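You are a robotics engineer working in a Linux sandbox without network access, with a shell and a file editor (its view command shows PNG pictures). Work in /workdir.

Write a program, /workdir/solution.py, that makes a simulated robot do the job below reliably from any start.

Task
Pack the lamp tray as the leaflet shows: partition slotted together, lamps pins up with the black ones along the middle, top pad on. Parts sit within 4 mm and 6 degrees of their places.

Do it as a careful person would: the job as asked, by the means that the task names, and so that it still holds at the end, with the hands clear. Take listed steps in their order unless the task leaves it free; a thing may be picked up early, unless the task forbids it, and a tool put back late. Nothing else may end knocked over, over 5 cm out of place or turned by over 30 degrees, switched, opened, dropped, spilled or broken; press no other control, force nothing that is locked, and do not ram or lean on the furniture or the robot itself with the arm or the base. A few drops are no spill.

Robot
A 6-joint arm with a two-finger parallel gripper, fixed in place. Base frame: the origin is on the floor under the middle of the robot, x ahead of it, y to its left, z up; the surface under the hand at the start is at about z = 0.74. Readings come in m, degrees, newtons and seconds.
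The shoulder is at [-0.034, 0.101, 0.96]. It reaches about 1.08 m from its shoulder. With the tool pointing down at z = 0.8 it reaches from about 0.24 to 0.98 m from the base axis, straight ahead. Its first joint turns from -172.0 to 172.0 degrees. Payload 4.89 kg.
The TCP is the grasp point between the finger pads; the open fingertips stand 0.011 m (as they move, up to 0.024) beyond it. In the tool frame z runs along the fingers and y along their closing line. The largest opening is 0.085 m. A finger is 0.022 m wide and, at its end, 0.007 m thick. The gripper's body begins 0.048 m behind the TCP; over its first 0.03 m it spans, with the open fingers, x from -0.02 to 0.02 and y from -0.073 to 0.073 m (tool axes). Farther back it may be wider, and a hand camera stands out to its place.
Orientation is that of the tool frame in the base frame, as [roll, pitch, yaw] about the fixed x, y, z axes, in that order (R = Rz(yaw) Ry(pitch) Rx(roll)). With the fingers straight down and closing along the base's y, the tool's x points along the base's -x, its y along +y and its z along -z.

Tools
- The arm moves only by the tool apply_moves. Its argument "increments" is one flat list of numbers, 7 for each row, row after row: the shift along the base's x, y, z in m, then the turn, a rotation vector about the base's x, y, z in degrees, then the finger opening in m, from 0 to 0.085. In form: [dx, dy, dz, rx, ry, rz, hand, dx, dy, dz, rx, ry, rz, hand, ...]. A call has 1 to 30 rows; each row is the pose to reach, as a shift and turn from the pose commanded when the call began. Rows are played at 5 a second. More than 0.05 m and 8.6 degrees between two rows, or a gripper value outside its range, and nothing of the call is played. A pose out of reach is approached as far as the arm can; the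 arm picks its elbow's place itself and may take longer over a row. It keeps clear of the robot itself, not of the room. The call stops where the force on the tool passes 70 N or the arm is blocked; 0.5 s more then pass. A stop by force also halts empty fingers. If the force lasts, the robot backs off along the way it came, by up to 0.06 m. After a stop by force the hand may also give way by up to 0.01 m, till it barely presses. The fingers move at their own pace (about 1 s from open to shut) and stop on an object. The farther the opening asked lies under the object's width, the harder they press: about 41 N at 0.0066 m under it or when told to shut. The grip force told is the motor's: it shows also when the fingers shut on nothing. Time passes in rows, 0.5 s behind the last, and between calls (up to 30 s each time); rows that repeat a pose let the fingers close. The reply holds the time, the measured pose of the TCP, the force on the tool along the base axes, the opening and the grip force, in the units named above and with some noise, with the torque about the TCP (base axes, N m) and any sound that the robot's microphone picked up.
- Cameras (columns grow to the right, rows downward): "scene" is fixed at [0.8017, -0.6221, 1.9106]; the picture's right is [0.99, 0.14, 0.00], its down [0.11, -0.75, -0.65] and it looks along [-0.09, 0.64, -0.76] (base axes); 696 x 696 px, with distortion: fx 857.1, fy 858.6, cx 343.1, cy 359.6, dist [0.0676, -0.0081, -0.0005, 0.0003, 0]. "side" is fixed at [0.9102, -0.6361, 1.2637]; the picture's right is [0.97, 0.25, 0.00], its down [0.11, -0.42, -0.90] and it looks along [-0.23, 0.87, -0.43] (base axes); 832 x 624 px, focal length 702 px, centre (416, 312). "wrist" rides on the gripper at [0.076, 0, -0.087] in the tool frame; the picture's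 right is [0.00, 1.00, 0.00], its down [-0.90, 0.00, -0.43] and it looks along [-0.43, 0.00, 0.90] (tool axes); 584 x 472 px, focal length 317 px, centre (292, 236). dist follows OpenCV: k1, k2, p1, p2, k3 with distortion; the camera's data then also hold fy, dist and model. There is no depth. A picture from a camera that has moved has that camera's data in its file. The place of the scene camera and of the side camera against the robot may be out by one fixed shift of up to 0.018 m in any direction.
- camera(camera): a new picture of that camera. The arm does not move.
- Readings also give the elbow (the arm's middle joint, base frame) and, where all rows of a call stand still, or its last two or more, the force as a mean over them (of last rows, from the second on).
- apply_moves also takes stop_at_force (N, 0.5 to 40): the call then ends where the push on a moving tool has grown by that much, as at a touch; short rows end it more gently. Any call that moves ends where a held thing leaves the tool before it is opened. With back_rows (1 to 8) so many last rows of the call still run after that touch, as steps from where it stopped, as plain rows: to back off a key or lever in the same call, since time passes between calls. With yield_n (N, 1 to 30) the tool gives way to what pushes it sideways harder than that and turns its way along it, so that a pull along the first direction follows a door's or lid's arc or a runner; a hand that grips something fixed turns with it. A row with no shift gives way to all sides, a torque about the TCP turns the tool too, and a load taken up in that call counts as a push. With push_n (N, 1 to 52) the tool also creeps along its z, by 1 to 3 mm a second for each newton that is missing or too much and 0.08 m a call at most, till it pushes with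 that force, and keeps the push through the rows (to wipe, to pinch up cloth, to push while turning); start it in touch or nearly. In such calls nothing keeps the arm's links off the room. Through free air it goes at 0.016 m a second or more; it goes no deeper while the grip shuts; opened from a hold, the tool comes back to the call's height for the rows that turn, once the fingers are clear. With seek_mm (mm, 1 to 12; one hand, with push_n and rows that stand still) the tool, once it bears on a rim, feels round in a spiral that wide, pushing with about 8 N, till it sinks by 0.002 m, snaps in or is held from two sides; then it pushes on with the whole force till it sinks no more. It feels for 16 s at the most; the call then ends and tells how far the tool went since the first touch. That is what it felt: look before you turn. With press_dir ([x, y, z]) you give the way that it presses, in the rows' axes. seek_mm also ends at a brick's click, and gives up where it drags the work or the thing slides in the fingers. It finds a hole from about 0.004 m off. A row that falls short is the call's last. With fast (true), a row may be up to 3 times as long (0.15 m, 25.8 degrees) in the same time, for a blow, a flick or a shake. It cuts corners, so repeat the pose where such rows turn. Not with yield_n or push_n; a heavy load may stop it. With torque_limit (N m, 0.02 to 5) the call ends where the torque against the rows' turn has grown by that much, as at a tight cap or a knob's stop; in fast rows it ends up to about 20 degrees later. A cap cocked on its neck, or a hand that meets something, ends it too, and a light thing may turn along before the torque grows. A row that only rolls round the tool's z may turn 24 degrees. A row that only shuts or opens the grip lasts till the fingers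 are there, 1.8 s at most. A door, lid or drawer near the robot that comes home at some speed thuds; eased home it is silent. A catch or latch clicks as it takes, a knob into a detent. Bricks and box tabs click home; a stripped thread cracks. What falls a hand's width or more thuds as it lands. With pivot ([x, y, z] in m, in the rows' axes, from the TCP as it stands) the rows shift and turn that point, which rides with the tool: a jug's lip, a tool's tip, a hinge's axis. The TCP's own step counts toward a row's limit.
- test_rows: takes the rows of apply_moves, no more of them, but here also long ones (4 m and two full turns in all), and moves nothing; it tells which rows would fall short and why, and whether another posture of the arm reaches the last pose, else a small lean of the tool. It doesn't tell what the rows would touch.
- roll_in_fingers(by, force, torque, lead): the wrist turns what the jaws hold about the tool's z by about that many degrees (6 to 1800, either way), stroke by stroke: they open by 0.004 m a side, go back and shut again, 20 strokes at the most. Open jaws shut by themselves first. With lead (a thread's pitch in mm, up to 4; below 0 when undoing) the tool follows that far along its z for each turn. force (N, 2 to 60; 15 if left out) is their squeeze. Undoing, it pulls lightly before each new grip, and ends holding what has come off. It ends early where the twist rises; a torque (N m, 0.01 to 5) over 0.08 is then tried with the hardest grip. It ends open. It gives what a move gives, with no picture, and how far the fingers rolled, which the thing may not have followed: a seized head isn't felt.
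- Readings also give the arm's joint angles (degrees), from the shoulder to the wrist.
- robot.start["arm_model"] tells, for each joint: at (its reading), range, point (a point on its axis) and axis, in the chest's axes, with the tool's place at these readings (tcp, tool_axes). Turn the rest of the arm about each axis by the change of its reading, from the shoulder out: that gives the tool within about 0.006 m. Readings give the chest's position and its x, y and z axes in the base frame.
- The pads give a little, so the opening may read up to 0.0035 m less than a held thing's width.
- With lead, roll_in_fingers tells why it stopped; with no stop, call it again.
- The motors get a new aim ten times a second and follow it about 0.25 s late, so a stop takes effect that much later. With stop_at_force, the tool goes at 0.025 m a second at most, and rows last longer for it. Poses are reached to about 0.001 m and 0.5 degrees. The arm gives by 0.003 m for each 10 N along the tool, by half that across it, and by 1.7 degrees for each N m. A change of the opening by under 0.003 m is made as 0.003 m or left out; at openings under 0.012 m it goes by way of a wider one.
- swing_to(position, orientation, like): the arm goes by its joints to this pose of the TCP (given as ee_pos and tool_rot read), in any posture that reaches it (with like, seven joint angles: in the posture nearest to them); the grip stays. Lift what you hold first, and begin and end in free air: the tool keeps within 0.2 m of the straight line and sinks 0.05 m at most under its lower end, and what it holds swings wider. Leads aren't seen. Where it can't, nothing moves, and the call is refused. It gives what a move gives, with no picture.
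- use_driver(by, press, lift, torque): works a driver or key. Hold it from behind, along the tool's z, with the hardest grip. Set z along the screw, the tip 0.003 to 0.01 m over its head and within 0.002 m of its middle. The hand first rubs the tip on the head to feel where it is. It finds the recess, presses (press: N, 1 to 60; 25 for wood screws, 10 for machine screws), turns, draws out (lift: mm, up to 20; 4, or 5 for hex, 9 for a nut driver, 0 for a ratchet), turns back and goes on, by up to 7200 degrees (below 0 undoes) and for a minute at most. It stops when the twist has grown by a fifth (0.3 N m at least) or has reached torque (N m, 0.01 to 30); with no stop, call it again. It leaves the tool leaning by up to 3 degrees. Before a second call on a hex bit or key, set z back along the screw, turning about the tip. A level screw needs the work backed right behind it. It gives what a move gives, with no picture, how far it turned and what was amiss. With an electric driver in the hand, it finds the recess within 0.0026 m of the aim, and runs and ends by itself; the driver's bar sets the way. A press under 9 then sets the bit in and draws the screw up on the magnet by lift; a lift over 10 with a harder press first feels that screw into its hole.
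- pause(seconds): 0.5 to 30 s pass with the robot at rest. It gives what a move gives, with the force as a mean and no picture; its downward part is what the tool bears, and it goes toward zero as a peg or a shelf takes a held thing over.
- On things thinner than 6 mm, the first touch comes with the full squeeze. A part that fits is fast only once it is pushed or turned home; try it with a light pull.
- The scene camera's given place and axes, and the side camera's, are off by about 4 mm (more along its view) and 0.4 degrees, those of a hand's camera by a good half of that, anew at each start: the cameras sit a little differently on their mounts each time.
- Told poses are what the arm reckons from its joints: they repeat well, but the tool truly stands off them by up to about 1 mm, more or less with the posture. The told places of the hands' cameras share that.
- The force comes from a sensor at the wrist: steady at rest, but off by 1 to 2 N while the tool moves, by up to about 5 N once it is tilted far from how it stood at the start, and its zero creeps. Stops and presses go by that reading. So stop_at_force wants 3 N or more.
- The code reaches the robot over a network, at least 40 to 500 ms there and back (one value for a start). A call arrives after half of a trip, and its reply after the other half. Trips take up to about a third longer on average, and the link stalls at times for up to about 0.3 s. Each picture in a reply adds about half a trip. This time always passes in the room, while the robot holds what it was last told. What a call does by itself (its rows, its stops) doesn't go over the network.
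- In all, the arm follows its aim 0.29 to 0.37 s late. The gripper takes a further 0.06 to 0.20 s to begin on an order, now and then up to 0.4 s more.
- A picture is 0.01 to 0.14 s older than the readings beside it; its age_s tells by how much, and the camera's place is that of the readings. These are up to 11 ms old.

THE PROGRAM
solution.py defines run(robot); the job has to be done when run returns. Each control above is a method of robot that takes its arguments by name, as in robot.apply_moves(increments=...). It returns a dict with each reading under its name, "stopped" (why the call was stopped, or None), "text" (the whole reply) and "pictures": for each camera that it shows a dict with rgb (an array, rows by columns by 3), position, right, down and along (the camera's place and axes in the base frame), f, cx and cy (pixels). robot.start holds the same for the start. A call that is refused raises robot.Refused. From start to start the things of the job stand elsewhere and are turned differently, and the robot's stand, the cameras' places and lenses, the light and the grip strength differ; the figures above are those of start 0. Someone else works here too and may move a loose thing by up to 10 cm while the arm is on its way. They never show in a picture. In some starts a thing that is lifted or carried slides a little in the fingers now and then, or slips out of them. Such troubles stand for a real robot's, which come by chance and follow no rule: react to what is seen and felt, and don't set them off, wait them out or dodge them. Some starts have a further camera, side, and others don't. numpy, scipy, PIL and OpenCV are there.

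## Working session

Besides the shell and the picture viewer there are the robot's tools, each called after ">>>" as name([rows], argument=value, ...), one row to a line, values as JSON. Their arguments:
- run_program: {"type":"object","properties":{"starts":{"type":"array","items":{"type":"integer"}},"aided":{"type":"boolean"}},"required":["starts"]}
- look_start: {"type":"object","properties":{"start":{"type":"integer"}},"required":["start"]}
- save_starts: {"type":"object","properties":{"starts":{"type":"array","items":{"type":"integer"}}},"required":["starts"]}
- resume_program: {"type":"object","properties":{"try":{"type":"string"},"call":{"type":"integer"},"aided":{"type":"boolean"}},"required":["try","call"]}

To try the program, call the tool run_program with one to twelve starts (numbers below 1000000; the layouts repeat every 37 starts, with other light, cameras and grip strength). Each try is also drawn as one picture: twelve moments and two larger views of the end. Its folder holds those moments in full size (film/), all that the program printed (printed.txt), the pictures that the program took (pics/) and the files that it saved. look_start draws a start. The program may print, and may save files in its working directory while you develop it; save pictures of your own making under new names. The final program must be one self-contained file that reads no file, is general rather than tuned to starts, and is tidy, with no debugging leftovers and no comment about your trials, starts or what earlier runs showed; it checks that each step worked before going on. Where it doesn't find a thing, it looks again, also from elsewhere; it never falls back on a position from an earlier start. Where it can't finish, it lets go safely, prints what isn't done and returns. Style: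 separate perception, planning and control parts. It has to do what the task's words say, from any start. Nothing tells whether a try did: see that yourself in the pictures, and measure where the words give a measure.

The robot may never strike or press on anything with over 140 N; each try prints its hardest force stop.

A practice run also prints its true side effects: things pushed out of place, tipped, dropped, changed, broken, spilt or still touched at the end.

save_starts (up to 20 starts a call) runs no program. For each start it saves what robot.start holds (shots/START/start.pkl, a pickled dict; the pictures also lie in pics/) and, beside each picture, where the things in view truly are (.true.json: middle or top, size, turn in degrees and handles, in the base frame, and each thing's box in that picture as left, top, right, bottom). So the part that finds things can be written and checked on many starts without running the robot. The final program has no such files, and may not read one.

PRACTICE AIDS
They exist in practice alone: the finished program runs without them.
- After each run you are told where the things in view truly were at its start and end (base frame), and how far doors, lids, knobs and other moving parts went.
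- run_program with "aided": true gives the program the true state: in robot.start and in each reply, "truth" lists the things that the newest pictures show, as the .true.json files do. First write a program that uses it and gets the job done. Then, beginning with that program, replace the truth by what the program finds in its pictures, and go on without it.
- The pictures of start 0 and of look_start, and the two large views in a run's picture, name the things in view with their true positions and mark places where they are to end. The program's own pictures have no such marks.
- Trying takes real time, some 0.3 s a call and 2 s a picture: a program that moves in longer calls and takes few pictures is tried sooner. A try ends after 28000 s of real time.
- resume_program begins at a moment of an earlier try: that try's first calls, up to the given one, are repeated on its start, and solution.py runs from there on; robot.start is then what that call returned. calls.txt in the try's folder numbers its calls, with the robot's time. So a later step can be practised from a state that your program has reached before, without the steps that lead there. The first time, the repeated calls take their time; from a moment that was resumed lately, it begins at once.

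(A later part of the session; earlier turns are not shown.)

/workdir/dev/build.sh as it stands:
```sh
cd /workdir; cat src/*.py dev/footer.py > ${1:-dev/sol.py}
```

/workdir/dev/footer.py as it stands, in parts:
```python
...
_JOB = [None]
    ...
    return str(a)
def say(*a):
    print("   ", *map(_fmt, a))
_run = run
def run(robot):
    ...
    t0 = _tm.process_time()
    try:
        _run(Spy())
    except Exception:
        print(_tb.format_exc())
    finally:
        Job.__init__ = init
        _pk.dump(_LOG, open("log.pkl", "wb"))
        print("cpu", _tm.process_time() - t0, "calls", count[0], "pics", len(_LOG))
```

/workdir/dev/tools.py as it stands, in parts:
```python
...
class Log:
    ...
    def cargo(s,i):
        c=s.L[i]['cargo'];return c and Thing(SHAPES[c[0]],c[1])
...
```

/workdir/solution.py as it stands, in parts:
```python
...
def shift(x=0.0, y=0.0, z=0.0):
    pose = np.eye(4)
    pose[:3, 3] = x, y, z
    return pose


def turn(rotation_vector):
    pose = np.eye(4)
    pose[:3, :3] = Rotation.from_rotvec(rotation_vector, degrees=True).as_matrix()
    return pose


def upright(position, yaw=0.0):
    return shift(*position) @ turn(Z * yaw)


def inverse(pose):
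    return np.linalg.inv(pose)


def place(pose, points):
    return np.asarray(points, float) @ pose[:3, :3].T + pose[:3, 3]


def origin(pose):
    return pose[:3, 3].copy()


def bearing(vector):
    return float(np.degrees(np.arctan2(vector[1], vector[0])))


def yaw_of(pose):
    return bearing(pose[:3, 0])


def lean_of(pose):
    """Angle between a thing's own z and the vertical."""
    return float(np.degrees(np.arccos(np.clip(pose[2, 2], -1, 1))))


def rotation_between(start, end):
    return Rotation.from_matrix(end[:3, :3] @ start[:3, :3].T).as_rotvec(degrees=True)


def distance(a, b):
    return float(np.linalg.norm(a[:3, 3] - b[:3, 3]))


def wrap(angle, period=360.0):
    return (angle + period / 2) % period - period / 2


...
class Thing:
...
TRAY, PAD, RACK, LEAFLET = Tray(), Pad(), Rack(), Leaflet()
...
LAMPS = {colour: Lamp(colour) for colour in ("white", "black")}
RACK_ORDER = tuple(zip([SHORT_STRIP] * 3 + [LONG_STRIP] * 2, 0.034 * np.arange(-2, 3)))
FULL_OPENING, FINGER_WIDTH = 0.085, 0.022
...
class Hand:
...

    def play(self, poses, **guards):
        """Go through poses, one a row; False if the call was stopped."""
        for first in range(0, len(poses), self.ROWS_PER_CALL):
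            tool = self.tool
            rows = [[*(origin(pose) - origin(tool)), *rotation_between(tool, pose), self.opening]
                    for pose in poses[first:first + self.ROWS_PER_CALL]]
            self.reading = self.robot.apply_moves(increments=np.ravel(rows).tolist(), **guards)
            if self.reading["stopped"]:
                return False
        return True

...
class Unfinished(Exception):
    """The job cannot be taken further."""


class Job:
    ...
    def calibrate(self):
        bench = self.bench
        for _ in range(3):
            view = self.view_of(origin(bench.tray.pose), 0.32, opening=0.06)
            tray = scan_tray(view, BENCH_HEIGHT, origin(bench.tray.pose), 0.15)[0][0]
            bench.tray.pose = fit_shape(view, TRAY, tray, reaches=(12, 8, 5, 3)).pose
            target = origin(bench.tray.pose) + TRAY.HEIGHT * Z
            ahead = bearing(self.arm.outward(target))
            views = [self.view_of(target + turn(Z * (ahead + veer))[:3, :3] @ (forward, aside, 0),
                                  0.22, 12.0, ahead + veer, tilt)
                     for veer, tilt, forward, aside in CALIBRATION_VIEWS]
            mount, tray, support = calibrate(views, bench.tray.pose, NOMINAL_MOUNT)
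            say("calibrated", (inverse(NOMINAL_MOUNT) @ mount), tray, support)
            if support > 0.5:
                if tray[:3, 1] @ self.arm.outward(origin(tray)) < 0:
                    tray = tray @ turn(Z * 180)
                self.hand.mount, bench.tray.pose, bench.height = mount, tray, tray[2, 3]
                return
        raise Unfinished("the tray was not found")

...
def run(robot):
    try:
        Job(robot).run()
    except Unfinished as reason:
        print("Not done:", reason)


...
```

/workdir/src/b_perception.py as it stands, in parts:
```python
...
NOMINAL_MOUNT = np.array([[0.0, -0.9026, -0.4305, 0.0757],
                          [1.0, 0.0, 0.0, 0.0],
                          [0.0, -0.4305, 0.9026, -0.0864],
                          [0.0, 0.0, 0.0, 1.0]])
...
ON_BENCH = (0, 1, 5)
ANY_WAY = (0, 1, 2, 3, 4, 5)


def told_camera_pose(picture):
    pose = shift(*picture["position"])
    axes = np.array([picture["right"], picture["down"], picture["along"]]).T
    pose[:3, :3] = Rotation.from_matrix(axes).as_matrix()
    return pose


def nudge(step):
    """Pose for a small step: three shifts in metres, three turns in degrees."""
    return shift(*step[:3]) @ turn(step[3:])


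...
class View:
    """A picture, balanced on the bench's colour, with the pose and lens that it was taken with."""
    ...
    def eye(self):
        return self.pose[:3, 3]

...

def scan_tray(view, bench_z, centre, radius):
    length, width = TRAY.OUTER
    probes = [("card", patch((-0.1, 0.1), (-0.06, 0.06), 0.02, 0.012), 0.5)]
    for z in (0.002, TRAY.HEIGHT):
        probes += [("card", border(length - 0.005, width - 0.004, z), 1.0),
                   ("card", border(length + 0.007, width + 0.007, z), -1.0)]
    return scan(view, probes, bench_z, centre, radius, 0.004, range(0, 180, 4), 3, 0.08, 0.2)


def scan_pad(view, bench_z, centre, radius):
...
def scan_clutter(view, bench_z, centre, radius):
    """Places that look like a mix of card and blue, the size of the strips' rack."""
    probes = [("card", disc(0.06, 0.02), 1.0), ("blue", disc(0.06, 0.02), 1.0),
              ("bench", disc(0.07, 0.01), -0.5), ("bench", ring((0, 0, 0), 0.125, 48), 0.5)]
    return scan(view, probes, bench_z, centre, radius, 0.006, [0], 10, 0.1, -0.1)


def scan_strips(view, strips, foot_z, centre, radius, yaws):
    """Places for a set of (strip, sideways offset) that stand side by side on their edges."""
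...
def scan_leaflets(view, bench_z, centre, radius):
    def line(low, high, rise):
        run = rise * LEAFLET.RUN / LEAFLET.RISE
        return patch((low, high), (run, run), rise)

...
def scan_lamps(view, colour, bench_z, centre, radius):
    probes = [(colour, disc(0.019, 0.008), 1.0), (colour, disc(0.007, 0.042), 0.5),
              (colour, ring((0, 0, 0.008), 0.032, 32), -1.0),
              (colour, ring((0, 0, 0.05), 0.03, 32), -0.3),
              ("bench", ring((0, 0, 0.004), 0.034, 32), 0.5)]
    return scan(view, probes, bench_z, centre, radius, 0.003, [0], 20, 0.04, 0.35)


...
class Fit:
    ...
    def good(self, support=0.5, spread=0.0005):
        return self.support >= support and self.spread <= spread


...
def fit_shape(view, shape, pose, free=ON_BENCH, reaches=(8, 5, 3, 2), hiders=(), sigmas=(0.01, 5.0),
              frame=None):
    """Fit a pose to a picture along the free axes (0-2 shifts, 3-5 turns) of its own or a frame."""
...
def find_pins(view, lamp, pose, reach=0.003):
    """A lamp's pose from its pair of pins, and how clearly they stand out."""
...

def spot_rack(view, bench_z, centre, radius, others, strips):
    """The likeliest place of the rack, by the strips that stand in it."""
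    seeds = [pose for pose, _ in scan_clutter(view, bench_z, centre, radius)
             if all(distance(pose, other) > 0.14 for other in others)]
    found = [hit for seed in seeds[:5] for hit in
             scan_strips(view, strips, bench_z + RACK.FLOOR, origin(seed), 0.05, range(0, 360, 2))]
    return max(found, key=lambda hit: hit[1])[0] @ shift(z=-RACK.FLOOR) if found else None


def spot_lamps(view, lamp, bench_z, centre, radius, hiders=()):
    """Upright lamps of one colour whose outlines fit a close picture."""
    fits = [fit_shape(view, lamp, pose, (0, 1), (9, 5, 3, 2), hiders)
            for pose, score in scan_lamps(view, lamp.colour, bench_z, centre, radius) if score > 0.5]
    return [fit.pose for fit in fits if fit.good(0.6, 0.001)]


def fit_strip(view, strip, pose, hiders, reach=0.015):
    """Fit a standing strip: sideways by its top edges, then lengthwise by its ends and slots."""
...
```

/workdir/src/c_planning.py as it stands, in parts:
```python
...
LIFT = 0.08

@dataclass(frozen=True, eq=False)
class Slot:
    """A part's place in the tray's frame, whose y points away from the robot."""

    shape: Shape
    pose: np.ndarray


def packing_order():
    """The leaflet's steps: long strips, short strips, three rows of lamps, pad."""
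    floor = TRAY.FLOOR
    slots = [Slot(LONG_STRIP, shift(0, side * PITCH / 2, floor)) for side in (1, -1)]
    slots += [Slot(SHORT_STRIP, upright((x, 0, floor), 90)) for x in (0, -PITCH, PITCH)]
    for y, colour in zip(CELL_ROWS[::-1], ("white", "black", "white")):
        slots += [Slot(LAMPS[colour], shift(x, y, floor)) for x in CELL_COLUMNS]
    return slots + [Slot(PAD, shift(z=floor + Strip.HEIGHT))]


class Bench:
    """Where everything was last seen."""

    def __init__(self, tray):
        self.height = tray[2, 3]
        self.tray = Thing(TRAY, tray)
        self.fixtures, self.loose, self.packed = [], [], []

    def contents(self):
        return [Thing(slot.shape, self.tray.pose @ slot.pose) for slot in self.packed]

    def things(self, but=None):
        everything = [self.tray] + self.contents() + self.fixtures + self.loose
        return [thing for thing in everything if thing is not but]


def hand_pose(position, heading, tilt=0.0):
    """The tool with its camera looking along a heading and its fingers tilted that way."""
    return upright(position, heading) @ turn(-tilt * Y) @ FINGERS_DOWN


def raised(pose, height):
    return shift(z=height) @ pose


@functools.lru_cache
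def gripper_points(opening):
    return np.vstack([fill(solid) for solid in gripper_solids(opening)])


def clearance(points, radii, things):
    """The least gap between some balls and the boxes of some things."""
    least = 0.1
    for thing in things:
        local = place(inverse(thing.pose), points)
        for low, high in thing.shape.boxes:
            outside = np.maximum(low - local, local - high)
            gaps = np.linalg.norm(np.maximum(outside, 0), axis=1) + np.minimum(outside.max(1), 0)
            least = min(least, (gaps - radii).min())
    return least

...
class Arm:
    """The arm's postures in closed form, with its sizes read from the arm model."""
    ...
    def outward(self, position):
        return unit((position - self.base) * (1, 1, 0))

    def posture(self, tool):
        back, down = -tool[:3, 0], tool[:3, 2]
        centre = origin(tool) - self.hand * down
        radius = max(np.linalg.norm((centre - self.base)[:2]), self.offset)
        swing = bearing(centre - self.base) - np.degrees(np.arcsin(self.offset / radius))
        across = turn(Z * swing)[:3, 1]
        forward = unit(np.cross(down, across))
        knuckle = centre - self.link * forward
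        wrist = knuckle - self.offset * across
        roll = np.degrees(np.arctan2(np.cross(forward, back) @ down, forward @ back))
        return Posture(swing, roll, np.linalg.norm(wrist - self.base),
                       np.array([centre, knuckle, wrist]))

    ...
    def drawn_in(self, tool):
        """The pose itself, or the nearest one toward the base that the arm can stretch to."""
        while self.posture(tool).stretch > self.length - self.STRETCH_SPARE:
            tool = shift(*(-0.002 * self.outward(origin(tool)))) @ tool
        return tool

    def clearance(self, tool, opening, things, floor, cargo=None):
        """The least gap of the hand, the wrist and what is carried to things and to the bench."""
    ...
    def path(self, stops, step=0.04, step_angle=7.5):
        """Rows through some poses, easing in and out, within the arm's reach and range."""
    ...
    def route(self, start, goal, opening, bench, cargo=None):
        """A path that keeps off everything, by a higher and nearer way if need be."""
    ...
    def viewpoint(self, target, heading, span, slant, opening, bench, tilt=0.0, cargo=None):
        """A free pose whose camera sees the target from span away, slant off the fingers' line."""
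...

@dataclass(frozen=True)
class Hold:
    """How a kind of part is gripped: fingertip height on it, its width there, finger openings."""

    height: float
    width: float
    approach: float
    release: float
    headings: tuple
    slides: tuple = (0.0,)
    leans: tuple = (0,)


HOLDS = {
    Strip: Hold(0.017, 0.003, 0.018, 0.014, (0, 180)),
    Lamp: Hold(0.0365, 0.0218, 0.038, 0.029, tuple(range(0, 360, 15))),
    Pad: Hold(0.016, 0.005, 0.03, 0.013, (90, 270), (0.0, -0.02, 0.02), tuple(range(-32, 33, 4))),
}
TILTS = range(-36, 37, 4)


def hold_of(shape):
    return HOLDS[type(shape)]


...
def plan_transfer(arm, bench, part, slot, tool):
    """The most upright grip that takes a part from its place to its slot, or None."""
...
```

View /workdir/v/a.png

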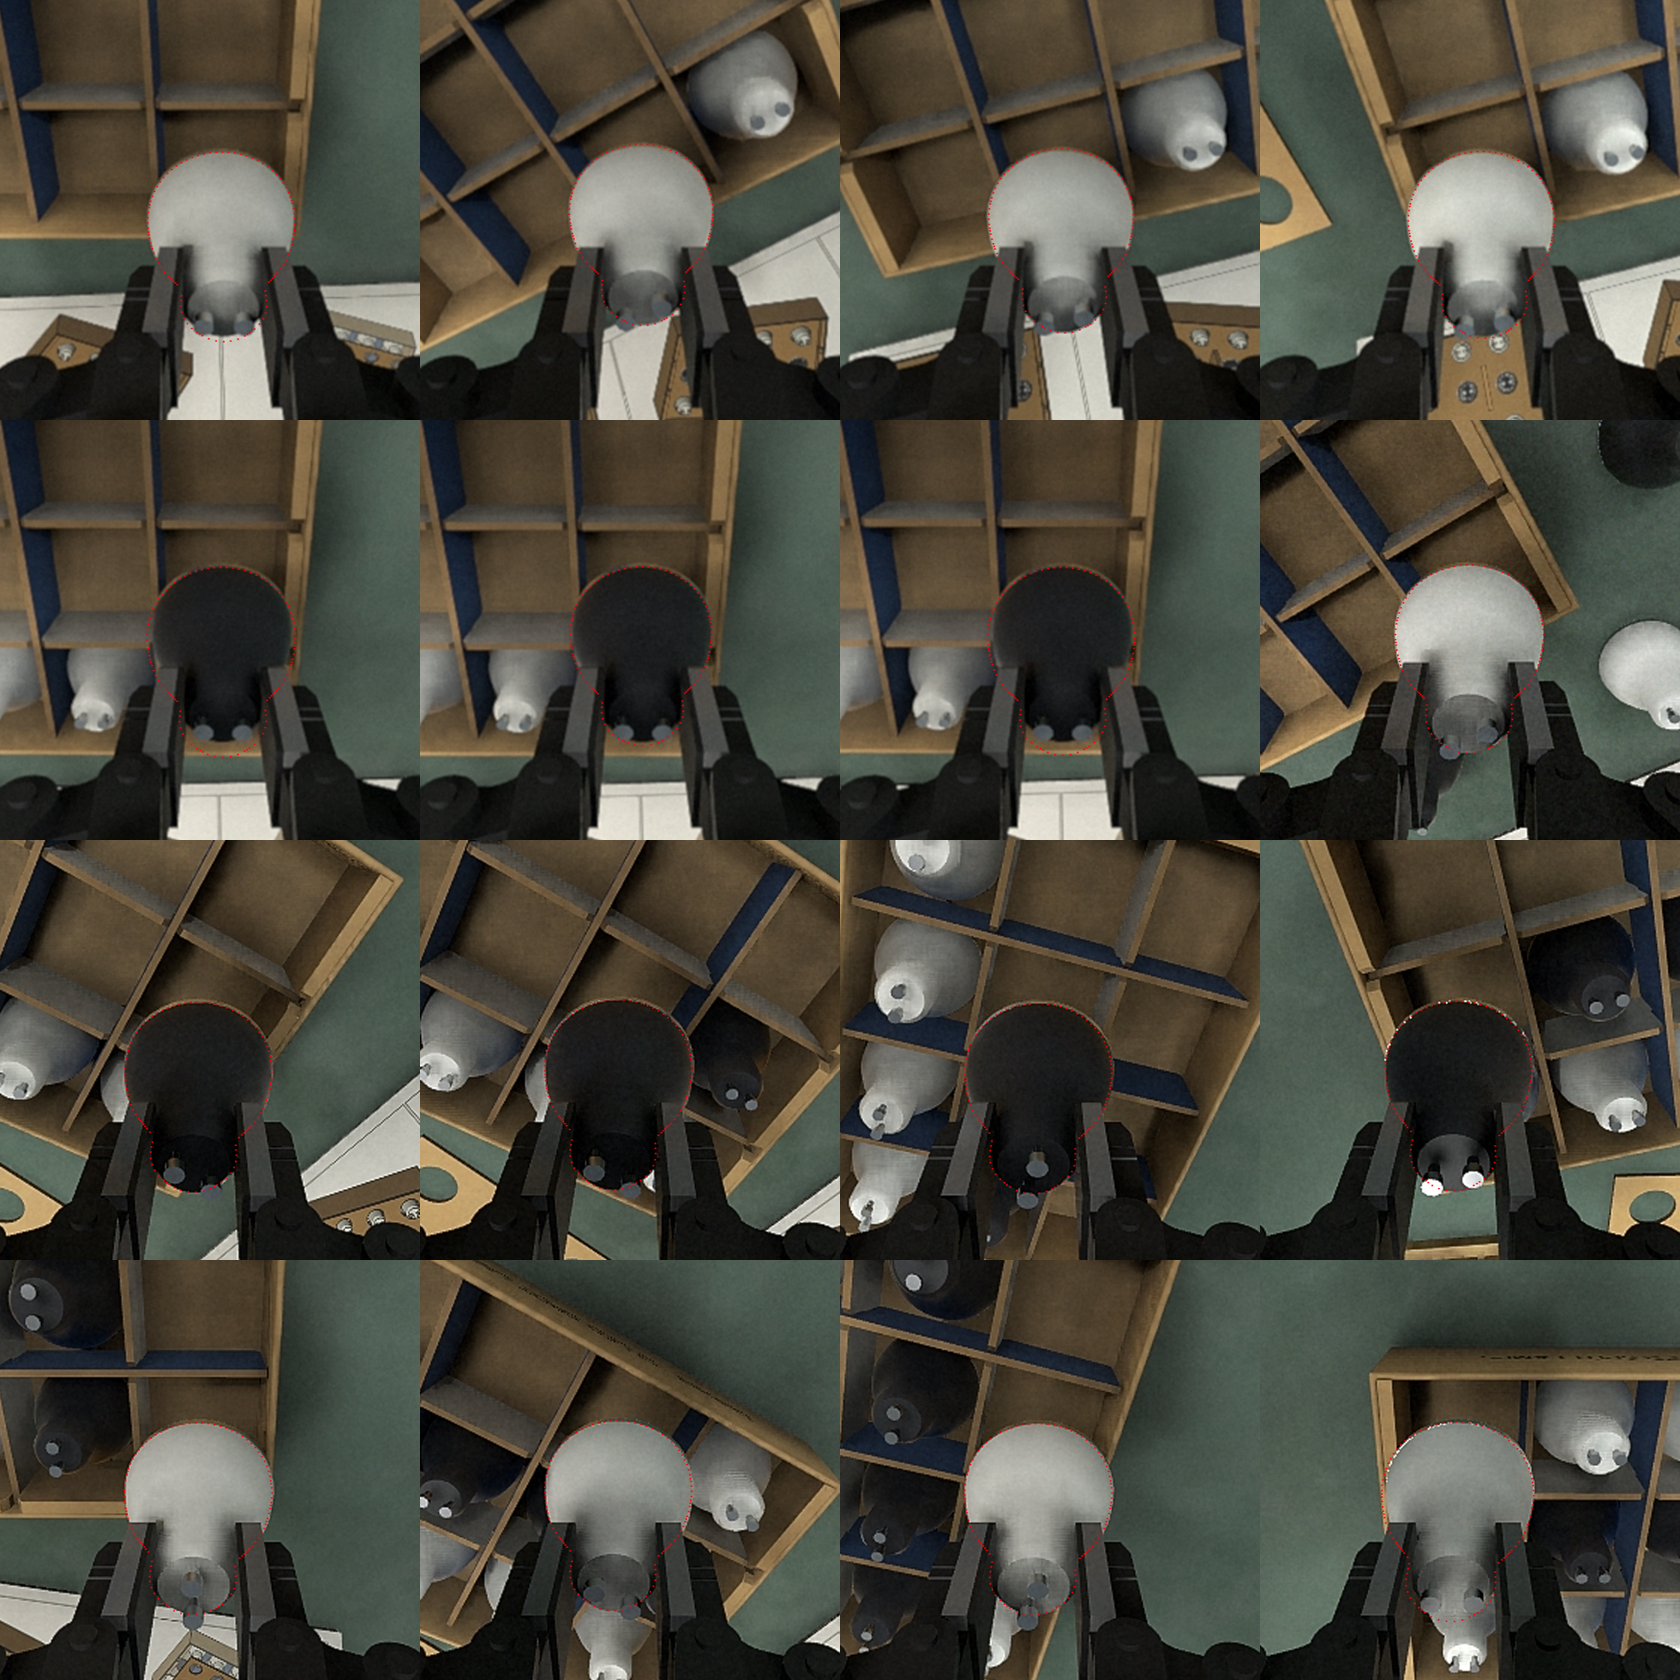

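```bash
cd /workdir && cat > src/d_control.py <<'E'


# ======================================================================================
# Control
# ======================================================================================

class Slipped(Exception):
    """What was carried has left the fingers."""


class Hand:
    """Moves the tool and the fingers, and takes the pictures."""

    ROWS_PER_CALL = 20
    GUARD_FORCE = 6.0

    def __init__(self, robot):
        self.robot, self.reading = robot, robot.start
        self.arm = Arm(robot.start)
        self.mount = NOMINAL_MOUNT
        self.opening = FULL_OPENING
        self.cargo = None

    @property
    def tool(self):
        pose = shift(*self.reading["ee_pos"])
        pose[:3, :3] = Rotation.from_euler("xyz", self.reading["tool_rot"], degrees=True).as_matrix()
        return pose

    @property
    def width(self):
        return float(np.clip(self.reading["width"], 0, FULL_OPENING))

    def look(self):
        picture = self.robot.camera(camera="wrist")["pictures"]["wrist"]
        tool = told_camera_pose(picture) @ inverse(NOMINAL_MOUNT)
        tool[:3, 3] = self.reading["ee_pos"]
        return View(picture, tool @ self.mount, tool, self.width)

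    def overlook(self, camera):
        picture = self.robot.camera(camera=camera)["pictures"][camera]
        return View(picture, told_camera_pose(picture))

    def wait(self, seconds):
        self.reading = self.robot.pause(seconds=seconds)

    def play(self, poses, **guards):
        """Go through poses, one a row; False if the call was stopped."""
        for first in range(0, len(poses), self.ROWS_PER_CALL):
            tool = self.tool
            rows = [[*(origin(pose) - origin(tool)), *rotation_between(tool, pose), self.opening]
                    for pose in poses[first:first + self.ROWS_PER_CALL]]
            self.reading = self.robot.apply_moves(increments=np.ravel(rows).tolist(), **guards)
            stopped = bool(self.reading["stopped"])
            if stopped and self.cargo is not None:
                self.wait(0.5)
            self._check_cargo()
            if stopped:
                return False
        return True

    def _check_cargo(self):
        if self.cargo is not None and self.width < 0.4 * hold_of(self.cargo.shape).width:
            self.cargo = None
            raise Slipped

    def travel(self, goal, bench, opening=None):
        """Go to a pose above the things on the bench."""
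        self.opening = self.opening if opening is None else opening
        for _ in range(3):
            rows = self.arm.route(self.tool, goal, round(self.width, 2), bench, self.cargo)
            self.play(rows + rows[-1:])
            if distance(self.tool, rows[-1]) < 0.004:
                return True
        return False

    def slide(self, goal, step=0.015, **guards):
        """Go straight to a pose that is near."""
        return self.play(self.arm.path([self.tool, goal], step, 200 * step), **guards)

    def feel_to(self, goal, step=0.003, force=GUARD_FORCE):
        """Go slowly to a pose, stopping at a touch; returns how far short the tool ended."""
        self.slide(goal, step, stop_at_force=force)
        return distance(self.tool, goal)

    def settle(self, goal, tolerance=0.0004, via=()):
        """Reach a pose closely: the joints stick, so each try comes in slowly from aside."""
        aside = goal @ nudge([0.002, 0.002, -0.003, 0.4, 0.4, 0.8])
        for _ in range(4):
            self.play(self.arm.path([self.tool, *via, aside], 0.015, 4.0)
                      + self.arm.path([aside, goal], 0.0015, 0.4))
            via = ()
            miss = np.linalg.norm((origin(self.tool) - origin(goal))[:2])
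            if miss < tolerance and np.linalg.norm(rotation_between(self.tool, goal)) < 0.5:
                break

    def set_fingers(self, opening):
        self.opening = opening
        self.play([self.tool])

    def let_go(self):
        opening, self.cargo = hold_of(self.cargo.shape).release, None
        self.set_fingers(opening)

    def rise(self, height, step=0.015):
        return self.slide(self.arm.drawn_in(raised(self.tool, height)), step)

    def withdraw(self):
        """Rise out of whatever is around the fingers, slowly at first."""
        self.rise(0.03, 0.007)
        self.rise(LIFT - 0.03)
E
cat > src/e_job.py <<'E'


# ======================================================================================
# The job
# ======================================================================================

BENCH_HEIGHT = 0.74
WORK_CENTRE, WORK_RADIUS = (0.7, 0.15), 0.65
CALIBRATION_VIEWS = ((-100, 0, 0, 0), (-50, 25, 0, 0), (0, 0, -0.03, -0.11), (0, 0, -0.03, 0.11),
                     (50, 25, 0, 0), (100, 0, 0, 0))


class Unfinished(Exception):
    """The job cannot be taken further."""


class Scout:
    """Takes the cameras to the things and keeps the record of the bench up to date."""

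    def __init__(self, hand, bench):
        self.hand, self.arm, self.bench = hand, hand.arm, bench
        self.scene_offset = np.eye(4)

    def view_of(self, target, span, slant=15.0, heading=None, tilt=0.0, opening=None):
        hand = self.hand
        if heading is None:
            heading = bearing(self.arm.outward(target))
        opening = hand.opening if opening is None else opening
        pose = self.arm.viewpoint(target, heading, span, slant, opening, self.bench, tilt, hand.cargo)
        hand.travel(pose, self.bench, opening)
        return hand.look()

    def overview(self):
        """The scene camera's picture and the area to scan in it."""
        view = self.hand.overlook("scene")
        view.pose = self.scene_offset @ view.pose
        return view, self.bench.height, WORK_CENTRE, WORK_RADIUS

    def sweep(self, hints):
        """Pictures of the whole bench from high up, beginning near the hinted poses."""
        stations = self.arm.stations(self.bench.height)
        first = [np.linalg.norm(stations - origin(hint), axis=1).argmin() for hint in hints]
        for index in dict.fromkeys([*first, *range(len(stations))]):
            view = self.view_of(stations[index], 0.34, 10.0)
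            yield view, self.bench.height, stations[index], 0.3

    # ---- the tray -----------------------------------------------------------------------

    def survey(self):
        """Find the leaflet and the tray, and calibrate the cameras on the tray."""
        bench = self.bench
        scene = self.overview()
        self.note_leaflet(scene)
        hints = poses(scan_tray(*scene))
        for _ in range(3):
            if self.search_tray(hints) and self.calibrate():
                break
        else:
            raise Unfinished("the tray was not found")
        scene = self.overview()
        seen = fit_shape(scene[0], TRAY, bench.tray.pose, (0, 1), (14, 9, 5, 3))
        say("scene offset", origin(bench.tray.pose) - origin(seen.pose), seen.support)
        if seen.good(0.4, 0.001):
            self.scene_offset = shift(*(origin(bench.tray.pose) - origin(seen.pose)))
            self.note_leaflet(self.overview())

    def note_leaflet(self, scene):
        for pose in poses(scan_leaflets(*scene))[:1]:
            self.bench.leaflet = Thing(LEAFLET, pose @ LEAFLET.LEAN)

    def search_tray(self, hints):
        for area in self.sweep(hints):
            for pose in poses(scan_tray(*area)):
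                fit = fit_shape(area[0], TRAY, pose, (0, 1, 2, 5), (12, 8, 5, 3, 2), sigmas=(0.005, 5))
                say("tray search", fit)
                if fit.good(0.55, 0.003):
                    self.bench.move_tray(upright((*fit.pose[:2, 3], self.bench.height), yaw_of(fit.pose)))
                    return True
        return False

    def calibrate(self):
        bench = self.bench
        target = origin(bench.tray.pose) + TRAY.HEIGHT * Z
        ahead = bearing(self.arm.outward(target))
        views = [self.view_of(target + place(turn(Z * (ahead + veer)), (forward, aside, 0)),
                              0.22, 12.0, ahead + veer, tilt, 0.06)
                 for veer, tilt, forward, aside in CALIBRATION_VIEWS]
        mount, tray, support = calibrate(views, bench.tray.pose, NOMINAL_MOUNT)
        say("calibrated", (inverse(NOMINAL_MOUNT) @ mount), tray, support)
        if support < 0.5:
            return False
        if tray[:3, 1] @ self.arm.outward(origin(tray)) < 0:
            tray = tray @ turn(Z * 180)
        self.hand.mount, bench.tray.pose, bench.height = mount, tray, tray[2, 3]
        return True

    def refresh_tray(self, view, reaches=(4, 3, 2)):
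        """Refit the tray in a picture; False if it is not seen where it was."""
        bench, hiders = self.bench, self.bench.contents()
        if self.hand.cargo is not None:
            hiders.append(Thing(self.hand.cargo.shape, view.tool @ self.hand.cargo.pose))
        fit = fit_shape(view, TRAY, bench.tray.pose, ON_BENCH, reaches, hiders, (0.003, 2.0))
        say("tray", inverse(bench.tray.pose) @ fit.pose, fit.support, fit.spread)
        if fit.support > 0.6:
            bench.tray.pose = fit.pose
        return fit.support > 0.6

    def find_tray(self):
        """Look for the tray where it was, then everywhere."""
        for _ in range(3):
            view = self.view_of(origin(self.bench.tray.pose), 0.27, 8.0)
            if self.refresh_tray(view, (10, 6, 3, 2)):
                return
            self.search_tray([self.bench.tray.pose] + poses(scan_tray(*self.overview())))
        raise Unfinished("the tray was not found again")

    # ---- loose parts --------------------------------------------------------------------

    def find(self, shape):
        """A loose part of this shape, closely measured, or None."""
        finder = {Strip: self.find_strip, Lamp: self.find_lamp, Pad: self.find_pad}
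        return finder[type(shape)](shape)

    def note_rack(self, view, pose):
        """Record the rack if the strips that should still be in it are seen near a pose."""
        bench = self.bench
        strips = [Thing(strip, pose @ shift(0, y, RACK.FLOOR)) for strip, y in bench.racked]
        fits = [fit_strip(view, strip.shape, strip.pose, [other for other in strips if other is not strip])
                for strip in strips]
        say("rack", pose, [fit.support for fit in fits])
        if np.mean([fit.support for fit in fits]) < 0.5:
            return False
        bench.rack = Thing(RACK, pose)
        bench.loose = [thing for thing in bench.loose if not isinstance(thing.shape, Strip)] + strips
        return True

    def search_rack(self):
        bench = self.bench
        hints = spot_racks(*self.overview(), [bench.tray.pose], bench.racked)
        for area in self.sweep(hints[:2]):
            for pose in spot_racks(*area, [bench.tray.pose], bench.racked)[:2]:
                if self.note_rack(area[0], pose):
                    return True
        return False

    def find_strip(self, strip):
        bench = self.bench
        if bench.rack is None and not self.search_rack():
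            return None
        guess = bench.of_shape(strip)[-1].pose
        heading = yaw_of(guess)
        if abs(wrap(heading - bearing(self.arm.outward(origin(guess))))) > 90:
            heading += 180
        near_end = origin(guess) - turn(Z * heading)[:3, 0] * strip.length / 2 + strip.HEIGHT * Z
        view = self.view_of(near_end, 0.17, 0.0, heading, opening=0.04)
        yaw = round(yaw_of(bench.rack.pose))
        hits = scan_strips(view, bench.racked, bench.height + RACK.FLOOR, origin(bench.rack.pose), 0.015,
                           range(yaw - 4, yaw + 5))
        if not hits or not self.note_rack(view, hits[0][0] @ shift(z=-RACK.FLOOR)):
            bench.rack = None
            return None
        part = bench.of_shape(strip)[-1]
        fit = fit_strip(view, strip, part.pose, bench.things(but=part))
        say("strip", fit)
        part.pose = fit.pose
        return part if fit.good(0.6) else None

    def note_lamps(self, view, height, centre, radius):
        bench = self.bench
        for lamp in LAMPS.values():
            for pose in spot_lamps(view, lamp, height, centre, radius, [bench.tray]):
                if not bench.taken(origin(pose)):
                    bench.forget_lamps(pose, 0.04)
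                    bench.loose.append(Thing(lamp, pose))

    def search_lamps(self, lamp):
        view, *area = self.overview()
        hints = [pose for pose, score in scan_lamps(view, lamp.colour, *area)
                 if score > 0.6 and not self.bench.taken(origin(pose))]
        for area in self.sweep(hints[:4]):
            self.note_lamps(*area)
            if self.bench.of_shape(lamp):
                return True
        return False

    def find_lamp(self, lamp):
        bench = self.bench
        if not bench.of_shape(lamp) and not self.search_lamps(lamp):
            return None
        guess = min(bench.of_shape(lamp), key=lambda thing: distance(thing.pose, bench.tray.pose)).pose
        ahead = bearing(self.arm.outward(origin(guess)))
        for slant, veer in ((12.0, 0), (24.0, 0), (20.0, 60), (20.0, -60)):
            view = self.view_of(origin(guess) + lamp.HEIGHT * Z, 0.15, slant, ahead + veer,
                                opening=hold_of(lamp).approach)
            bench.forget_lamps(guess, 0.03)
            self.note_lamps(view, bench.height, origin(guess), 0.2)
            near = [thing for thing in bench.of_shape(lamp) if distance(thing.pose, guess) < 0.03]
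            if not near and slant > 12.0:
                return None
            for part in near:
                pins, strength = find_pins(view, lamp, part.pose)
                say("lamp", part.pose, pins, strength)
                part.pose = upright(origin(part.pose), yaw_of(pins))
                if strength > CLEAR_PINS:
                    return part
        return None

    def note_pad(self, view, *area):
        for pose in poses(scan_pad(view, *area)):
            fit = fit_shape(view, PAD, pose)
            say("pad", fit)
            if fit.good(0.6):
                self.bench.loose.append(Thing(PAD, fit.pose))
                return True
        return False

    def find_pad(self, pad):
        bench = self.bench
        if not bench.of_shape(pad):
            if not any(self.note_pad(*area) for area in self.sweep(poses(scan_pad(*self.overview())))):
                return None
        guess = bench.of_shape(pad)[0]
        view = self.view_of(origin(guess.pose), 0.25, 15.0, opening=0.05)
        bench.loose.remove(guess)
        return bench.of_shape(pad)[0] if self.note_pad(view, bench.height, origin(guess.pose), 0.15) else None

    def still_there(self, part):
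        """A last look from above a part, which also refines its place."""
        free = (0, 1) if isinstance(part.shape, Lamp) else ON_BENCH
        fit = fit_shape(self.hand.look(), part.shape, part.pose, free, (5, 3, 2),
                        self.bench.things(but=part), (0.002, 1.0))
        say("above", inverse(part.pose) @ fit.pose, fit.support, fit.spread)
        return fit.support > 0.4 and distance(fit.pose, part.pose) < 0.003

    # ---- packed parts -------------------------------------------------------------------

    def measure_packed(self, slot):
        """The pose of a part that was put into a slot, or None if it is not seen there."""
        bench, shape = self.bench, slot.shape
        seat = bench.tray.pose @ slot.pose
        hiders = [bench.tray] + bench.contents()
        ahead = bearing(self.arm.outward(origin(seat)))
        if isinstance(shape, Lamp):
            for veer in (None, 0, 60, -60):
                view = self.hand.look() if veer is None else self.view_of(
                    origin(seat) + shape.HEIGHT * Z, 0.15, 20.0, ahead + veer)
                pose, strength = find_pins(view, shape, seat, 0.005)
                say("packed lamp", inverse(seat) @ pose, strength)
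                if strength > CLEAR_PINS:
                    return pose
        elif isinstance(shape, Strip):
            across = ahead + wrap(yaw_of(seat) + 90 - ahead, 180)
            for heading in (across, across + 35, across - 35):
                view = self.view_of(origin(seat) + shape.HEIGHT * Z, 0.19, 33.0, heading, opening=0.08)
                fit = fit_shape(view, shape, seat, (2, 4), (8, 5, 3, 2), hiders, (0.004, 2.0))
                say("packed strip", inverse(seat) @ fit.pose, fit.support, fit.spread)
                if fit.good(0.6):
                    return fit.pose
        else:
            for veer in (0, 45, -45):
                view = self.view_of(origin(seat), 0.22, 15.0, ahead + veer, opening=0.06)
                fit = fit_shape(view, shape, seat, ANY_WAY, (8, 5, 3, 2), hiders, (0.004, 2.0))
                say("packed pad", inverse(seat) @ fit.pose, fit.support, fit.spread)
                if fit.good(0.6):
                    return fit.pose
        return None


class Job:
    """Packs one part after the other, and tries again where a step did not work."""

    ATTEMPTS = 6

    def __init__(self, robot):
        self.hand, self.bench = Hand(robot), Bench(BENCH_HEIGHT)
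        self.arm = self.hand.arm
        self.scout = Scout(self.hand, self.bench)

    def pick(self, part, transfer):
        hand, bench, hold = self.hand, self.bench, hold_of(part.shape)
        take = part.pose @ transfer.take
        hand.travel(self.arm.drawn_in(raised(take, 0.06)), bench, hold.approach)
        if not self.scout.still_there(part):
            return False
        hand.settle(raised(take, 0.03), 0.001)
        if hand.feel_to(take, 0.005) > 0.003:
            hand.withdraw()
            return False
        hand.set_fingers(0.0)
        say("gripped", hand.width)
        if not hold.width - 0.002 < hand.width < hold.width + 0.008:
            hand.set_fingers(hold.approach)
            hand.withdraw()
            return False
        in_hand = inverse(transfer.grip) @ transfer.take @ inverse(hand.tool) @ part.pose
        hand.cargo = Thing(part.shape, shift(y=-in_hand[1, 3]) @ in_hand)
        bench.loose.remove(part)
        hand.withdraw()
        return True

    def seated_tool(self, transfer):
        return self.bench.tray.pose @ transfer.seat @ inverse(self.hand.cargo.pose)

    def take_aim(self, transfer):
        """From above the slot, look at where the tray stands and how the part hangs."""
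        hand, shape = self.hand, self.hand.cargo.shape
        back = 0.0 if isinstance(shape, Lamp) else 0.045
        hand.travel(raised(self.seated_tool(transfer), LIFT) @ shift(back), self.bench)
        view = hand.look()
        if shape is PAD:
            held = view.tool @ hand.cargo.pose
            fit = fit_shape(view, PAD, held, ANY_WAY, (16, 12, 8, 5, 3, 2), frame=view.tool)
            say("in hand", inverse(held) @ fit.pose, fit.support, fit.spread)
            if fit.good():
                hand.cargo.pose = inverse(view.tool) @ fit.pose
        if not self.scout.refresh_tray(view) and shape is not PAD:
            self.scout.find_tray()

    def lower(self, transfer, offset):
        """Lower the part into its slot; True if it went all the way."""
        hand, hold = self.hand, hold_of(self.hand.cargo.shape)
        goal = shift(*place(turn(Z * yaw_of(self.bench.tray.pose @ transfer.seat)), offset)) \
            @ self.seated_tool(transfer)
        hand.travel(raised(goal, 0.075), self.bench)
        hand.settle(raised(goal, 0.05), hold.tolerance)
        short = hand.feel_to(goal)
        say("lowered", short, hand.reading["force"], hand.reading["torque"])
        if 0.007 < short < hold.snug:
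            short = hand.feel_to(goal, force=15.0)
            say("pushed", short, hand.reading["force"], hand.reading["torque"])
        if short < hold.slack:
            return True
        hand.slide(raised(goal, LIFT))
        return False

    def put(self, transfer):
        for offset in AIM_OFFSETS:
            self.take_aim(transfer)
            if self.lower(transfer, offset):
                self.hand.let_go()
                self.hand.withdraw()
                return True
        return False

    def put_back(self, part):
        hand = self.hand
        goal = part.pose @ inverse(hand.cargo.pose)
        hand.travel(self.arm.drawn_in(raised(goal, LIFT)), self.bench)
        hand.settle(self.arm.drawn_in(raised(goal, 0.04)))
        hand.feel_to(self.arm.drawn_in(goal))
        hand.let_go()
        hand.withdraw()
        self.bench.loose.append(part)

    def pack(self, slot):
        bench, part = self.bench, None
        for _ in range(self.ATTEMPTS):
            part = part or self.scout.find(slot.shape)
            if part is None:
                continue
            transfer = plan_transfer(self.arm, bench, part, slot, self.hand.tool)
            if transfer is None:
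                raise Unfinished("a %s is out of reach" % slot.shape.name)
            source, part = part, None
            try:
                if not self.pick(source, transfer):
                    continue
                if not self.put(transfer):
                    self.put_back(source)
                    continue
            except Slipped:
                say("SLIPPED", slot.shape.name, self.hand.tool)
                self.hand.look()
                self.scout.view_of(origin(self.hand.tool) * (1, 1, 0) + bench.height * Z, 0.25, opening=0.06)
                continue
            pose = self.scout.measure_packed(slot)
            if pose is None:
                continue
            if slot.holds(inverse(bench.tray.pose) @ pose):
                bench.packed.append(slot)
                return
            part = Thing(slot.shape, pose)
            bench.loose.append(part)
        raise Unfinished("a %s could not be put into its place" % slot.shape.name)

    def run(self):
        self.scout.survey()
        for slot in packing_order():
            self.pack(slot)


def run(robot):
    try:
        Job(robot).run()
    except Unfinished as reason:
        print("Not done:", reason)
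E
python3 - <<'E'
s=open('src/c_planning.py').read()
a=s.index('@dataclass(frozen=True, eq=False)\nclass Slot');b=s.index('def packing_order')
s=s[:a]+'''@dataclass(frozen=True, eq=False)
class Slot:
    """A part's place in the tray's frame, whose y points away from the robot."""

    shape: Shape
    pose: np.ndarray

    def holds(self, pose):
        """Whether a pose in the tray's frame is well within the tolerance, either way round."""
        error = inverse(self.pose) @ pose
        return (np.linalg.norm(origin(error)) < 0.003 and lean_of(error) < 2.0
                and abs(wrap(yaw_of(error), 180)) < 4.0)


'''+s[b:]
a=s.index('class Bench:');b=s.index('def hand_pose')
s=s[:a]+'''class Bench:
    """Where everything was last seen."""

    def __init__(self, height):
        self.height = height
        self.tray = self.rack = self.leaflet = None
        self.loose, self.packed = [], []

    @property
    def racked(self):
        """The strips that belong in the rack still, with their sideways offsets in it."""
        return RACK_ORDER[:max(0, len(RACK_ORDER) - len(self.packed))]

    def contents(self):
        return [Thing(slot.shape, self.tray.pose @ slot.pose) for slot in self.packed]

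    def things(self, but=None):
        everything = [self.tray, self.rack, self.leaflet] + self.contents() + self.loose
        return [thing for thing in everything if thing is not None and thing is not but]

    def of_shape(self, shape):
        return [thing for thing in self.loose if thing.shape is shape]

    def move_tray(self, pose):
        """Record a new pose of the tray, the same way round as before."""
        if self.tray is not None and abs(wrap(yaw_of(pose) - yaw_of(self.tray.pose))) > 90:
            pose = pose @ turn(Z * 180)
        self.tray = Thing(TRAY, pose)

    def forget_lamps(self, pose, radius):
        self.loose = [thing for thing in self.loose
                      if not isinstance(thing.shape, Lamp) or distance(thing.pose, pose) > radius]

    def taken(self, point):
        """Whether the tray, the rack or the leaflet stands on a point of the bench."""
        fixtures = [thing for thing in (self.rack, self.leaflet) if thing is not None]
        in_tray = np.all(np.abs(place(inverse(self.tray.pose), point)[:2]) < TRAY.OUTER)
        return in_tray or clearance(np.array([point + 0.01 * Z]), 0.0, fixtures) < 0


'''+s[b:]
s=s.replace('''    def posture(self, tool):
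''','''    def stations(self, height):
        """Points that cover the bench within reach, the middle ones first."""
        return np.array([place(upright((*self.base[:2], height), swing), (radius, 0, 0))
                         for swing in (20, 45, -5, -30, 70) for radius in (0.75, 0.55, 0.35)])

    def posture(self, tool):
''')
a=s.index('@dataclass(frozen=True)\nclass Hold');b=s.index('TILTS =')
s=s[:a]+'''@dataclass(frozen=True)
class Hold:
    """How a kind of part is handled."""

    height: float  # of the fingertips on the part
    width: float  # of the part between them
    approach: float  # opening to come down with
    release: float  # opening to leave with
    tolerance: float  # of the aim above the slot
    snug: float  # the last stretch into the slot, which may need a push
    slack: float  # how far short it may land, having slid in the fingers
    headings: tuple
    slides: tuple = (0.0,)
    leans: tuple = (0,)


HOLDS = {
    Strip: Hold(0.017, 0.003, 0.018, 0.014, 0.0004, 0.026, 0.011, (0, 180)),
    Lamp: Hold(0.0365, 0.0218, 0.034, 0.029, 0.0007, 0.0, 0.016, tuple(range(0, 360, 15))),
    Pad: Hold(0.016, 0.005, 0.03, 0.013, 0.0005, 0.0, 0.005, (90, 270), (0.0, -0.02, 0.02),
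              tuple(range(-32, 33, 4))),
}
AIM_OFFSETS = 0.001 * np.array([(0, 0, 0), (0, 0, 0), (1, 0, 0), (-1, 0, 0), (0, 1, 0), (0, -1, 0)])
'''+s[b:]
open('src/c_planning.py','w').write(s)

s=open('src/b_perception.py').read()
a=s.index('def spot_rack');b=s.index('def spot_lamps')
s=s[:a]+'''def spot_racks(view, bench_z, centre, radius, others, strips):
    """Likely places of the rack by the strips that stand in it, best first."""
    seeds = [pose for pose in poses(scan_clutter(view, bench_z, centre, radius))
             if all(distance(pose, other) > 0.14 for other in others)]
    found = [hit for seed in seeds[:5] for hit in
             scan_strips(view, strips, bench_z + RACK.FLOOR, origin(seed), 0.05, range(0, 360, 2))]
    return [pose @ shift(z=-RACK.FLOOR) for pose in poses(sorted(found, key=lambda hit: -hit[1]))]


'''+s[b:]
s=s.replace('''def scan_tray(''','''def poses(hits):
    return [pose for pose, _ in hits]


def scan_tray(''')
s=s.replace("ANY_WAY = (0, 1, 2, 3, 4, 5)\n","ANY_WAY = (0, 1, 2, 3, 4, 5)\nCLEAR_PINS = 0.08\n")
open('src/b_perception.py','w').write(s)
s=open('src/d_control.py').read()
s=s.replace('''    def play(self, poses, **guards):
        """Go through poses, one a row; False if the call was stopped."""
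        for first in range(0, len(poses), self.ROWS_PER_CALL):''','''    def play(self, path, **guards):
        """Go through poses, one a row; False if the call was stopped."""
        for first in range(0, len(path), self.ROWS_PER_CALL):''').replace("for pose in poses[first","for pose in path[first")
open('src/d_control.py','w').write(s)
s=open('dev/footer.py').read()
s=s.replace('''        print("cpu",''','''        print("\\n".join(["."] * 40))
        print("SUMMARY packed", len(_JOB[0].bench.packed), "events", _EV)
        print("cpu",''')
s=s.replace('''def say(*a):
''','''_EV = []
def say(*a):
    if str(a[0]).isupper(): _EV.append(" ".join(map(_fmt, a[:2])))
''')
open('dev/footer.py','w').write(s)
E
bash dev/build.sh solution.py && python3 -c "import solution"
```

```text
(no output)
```

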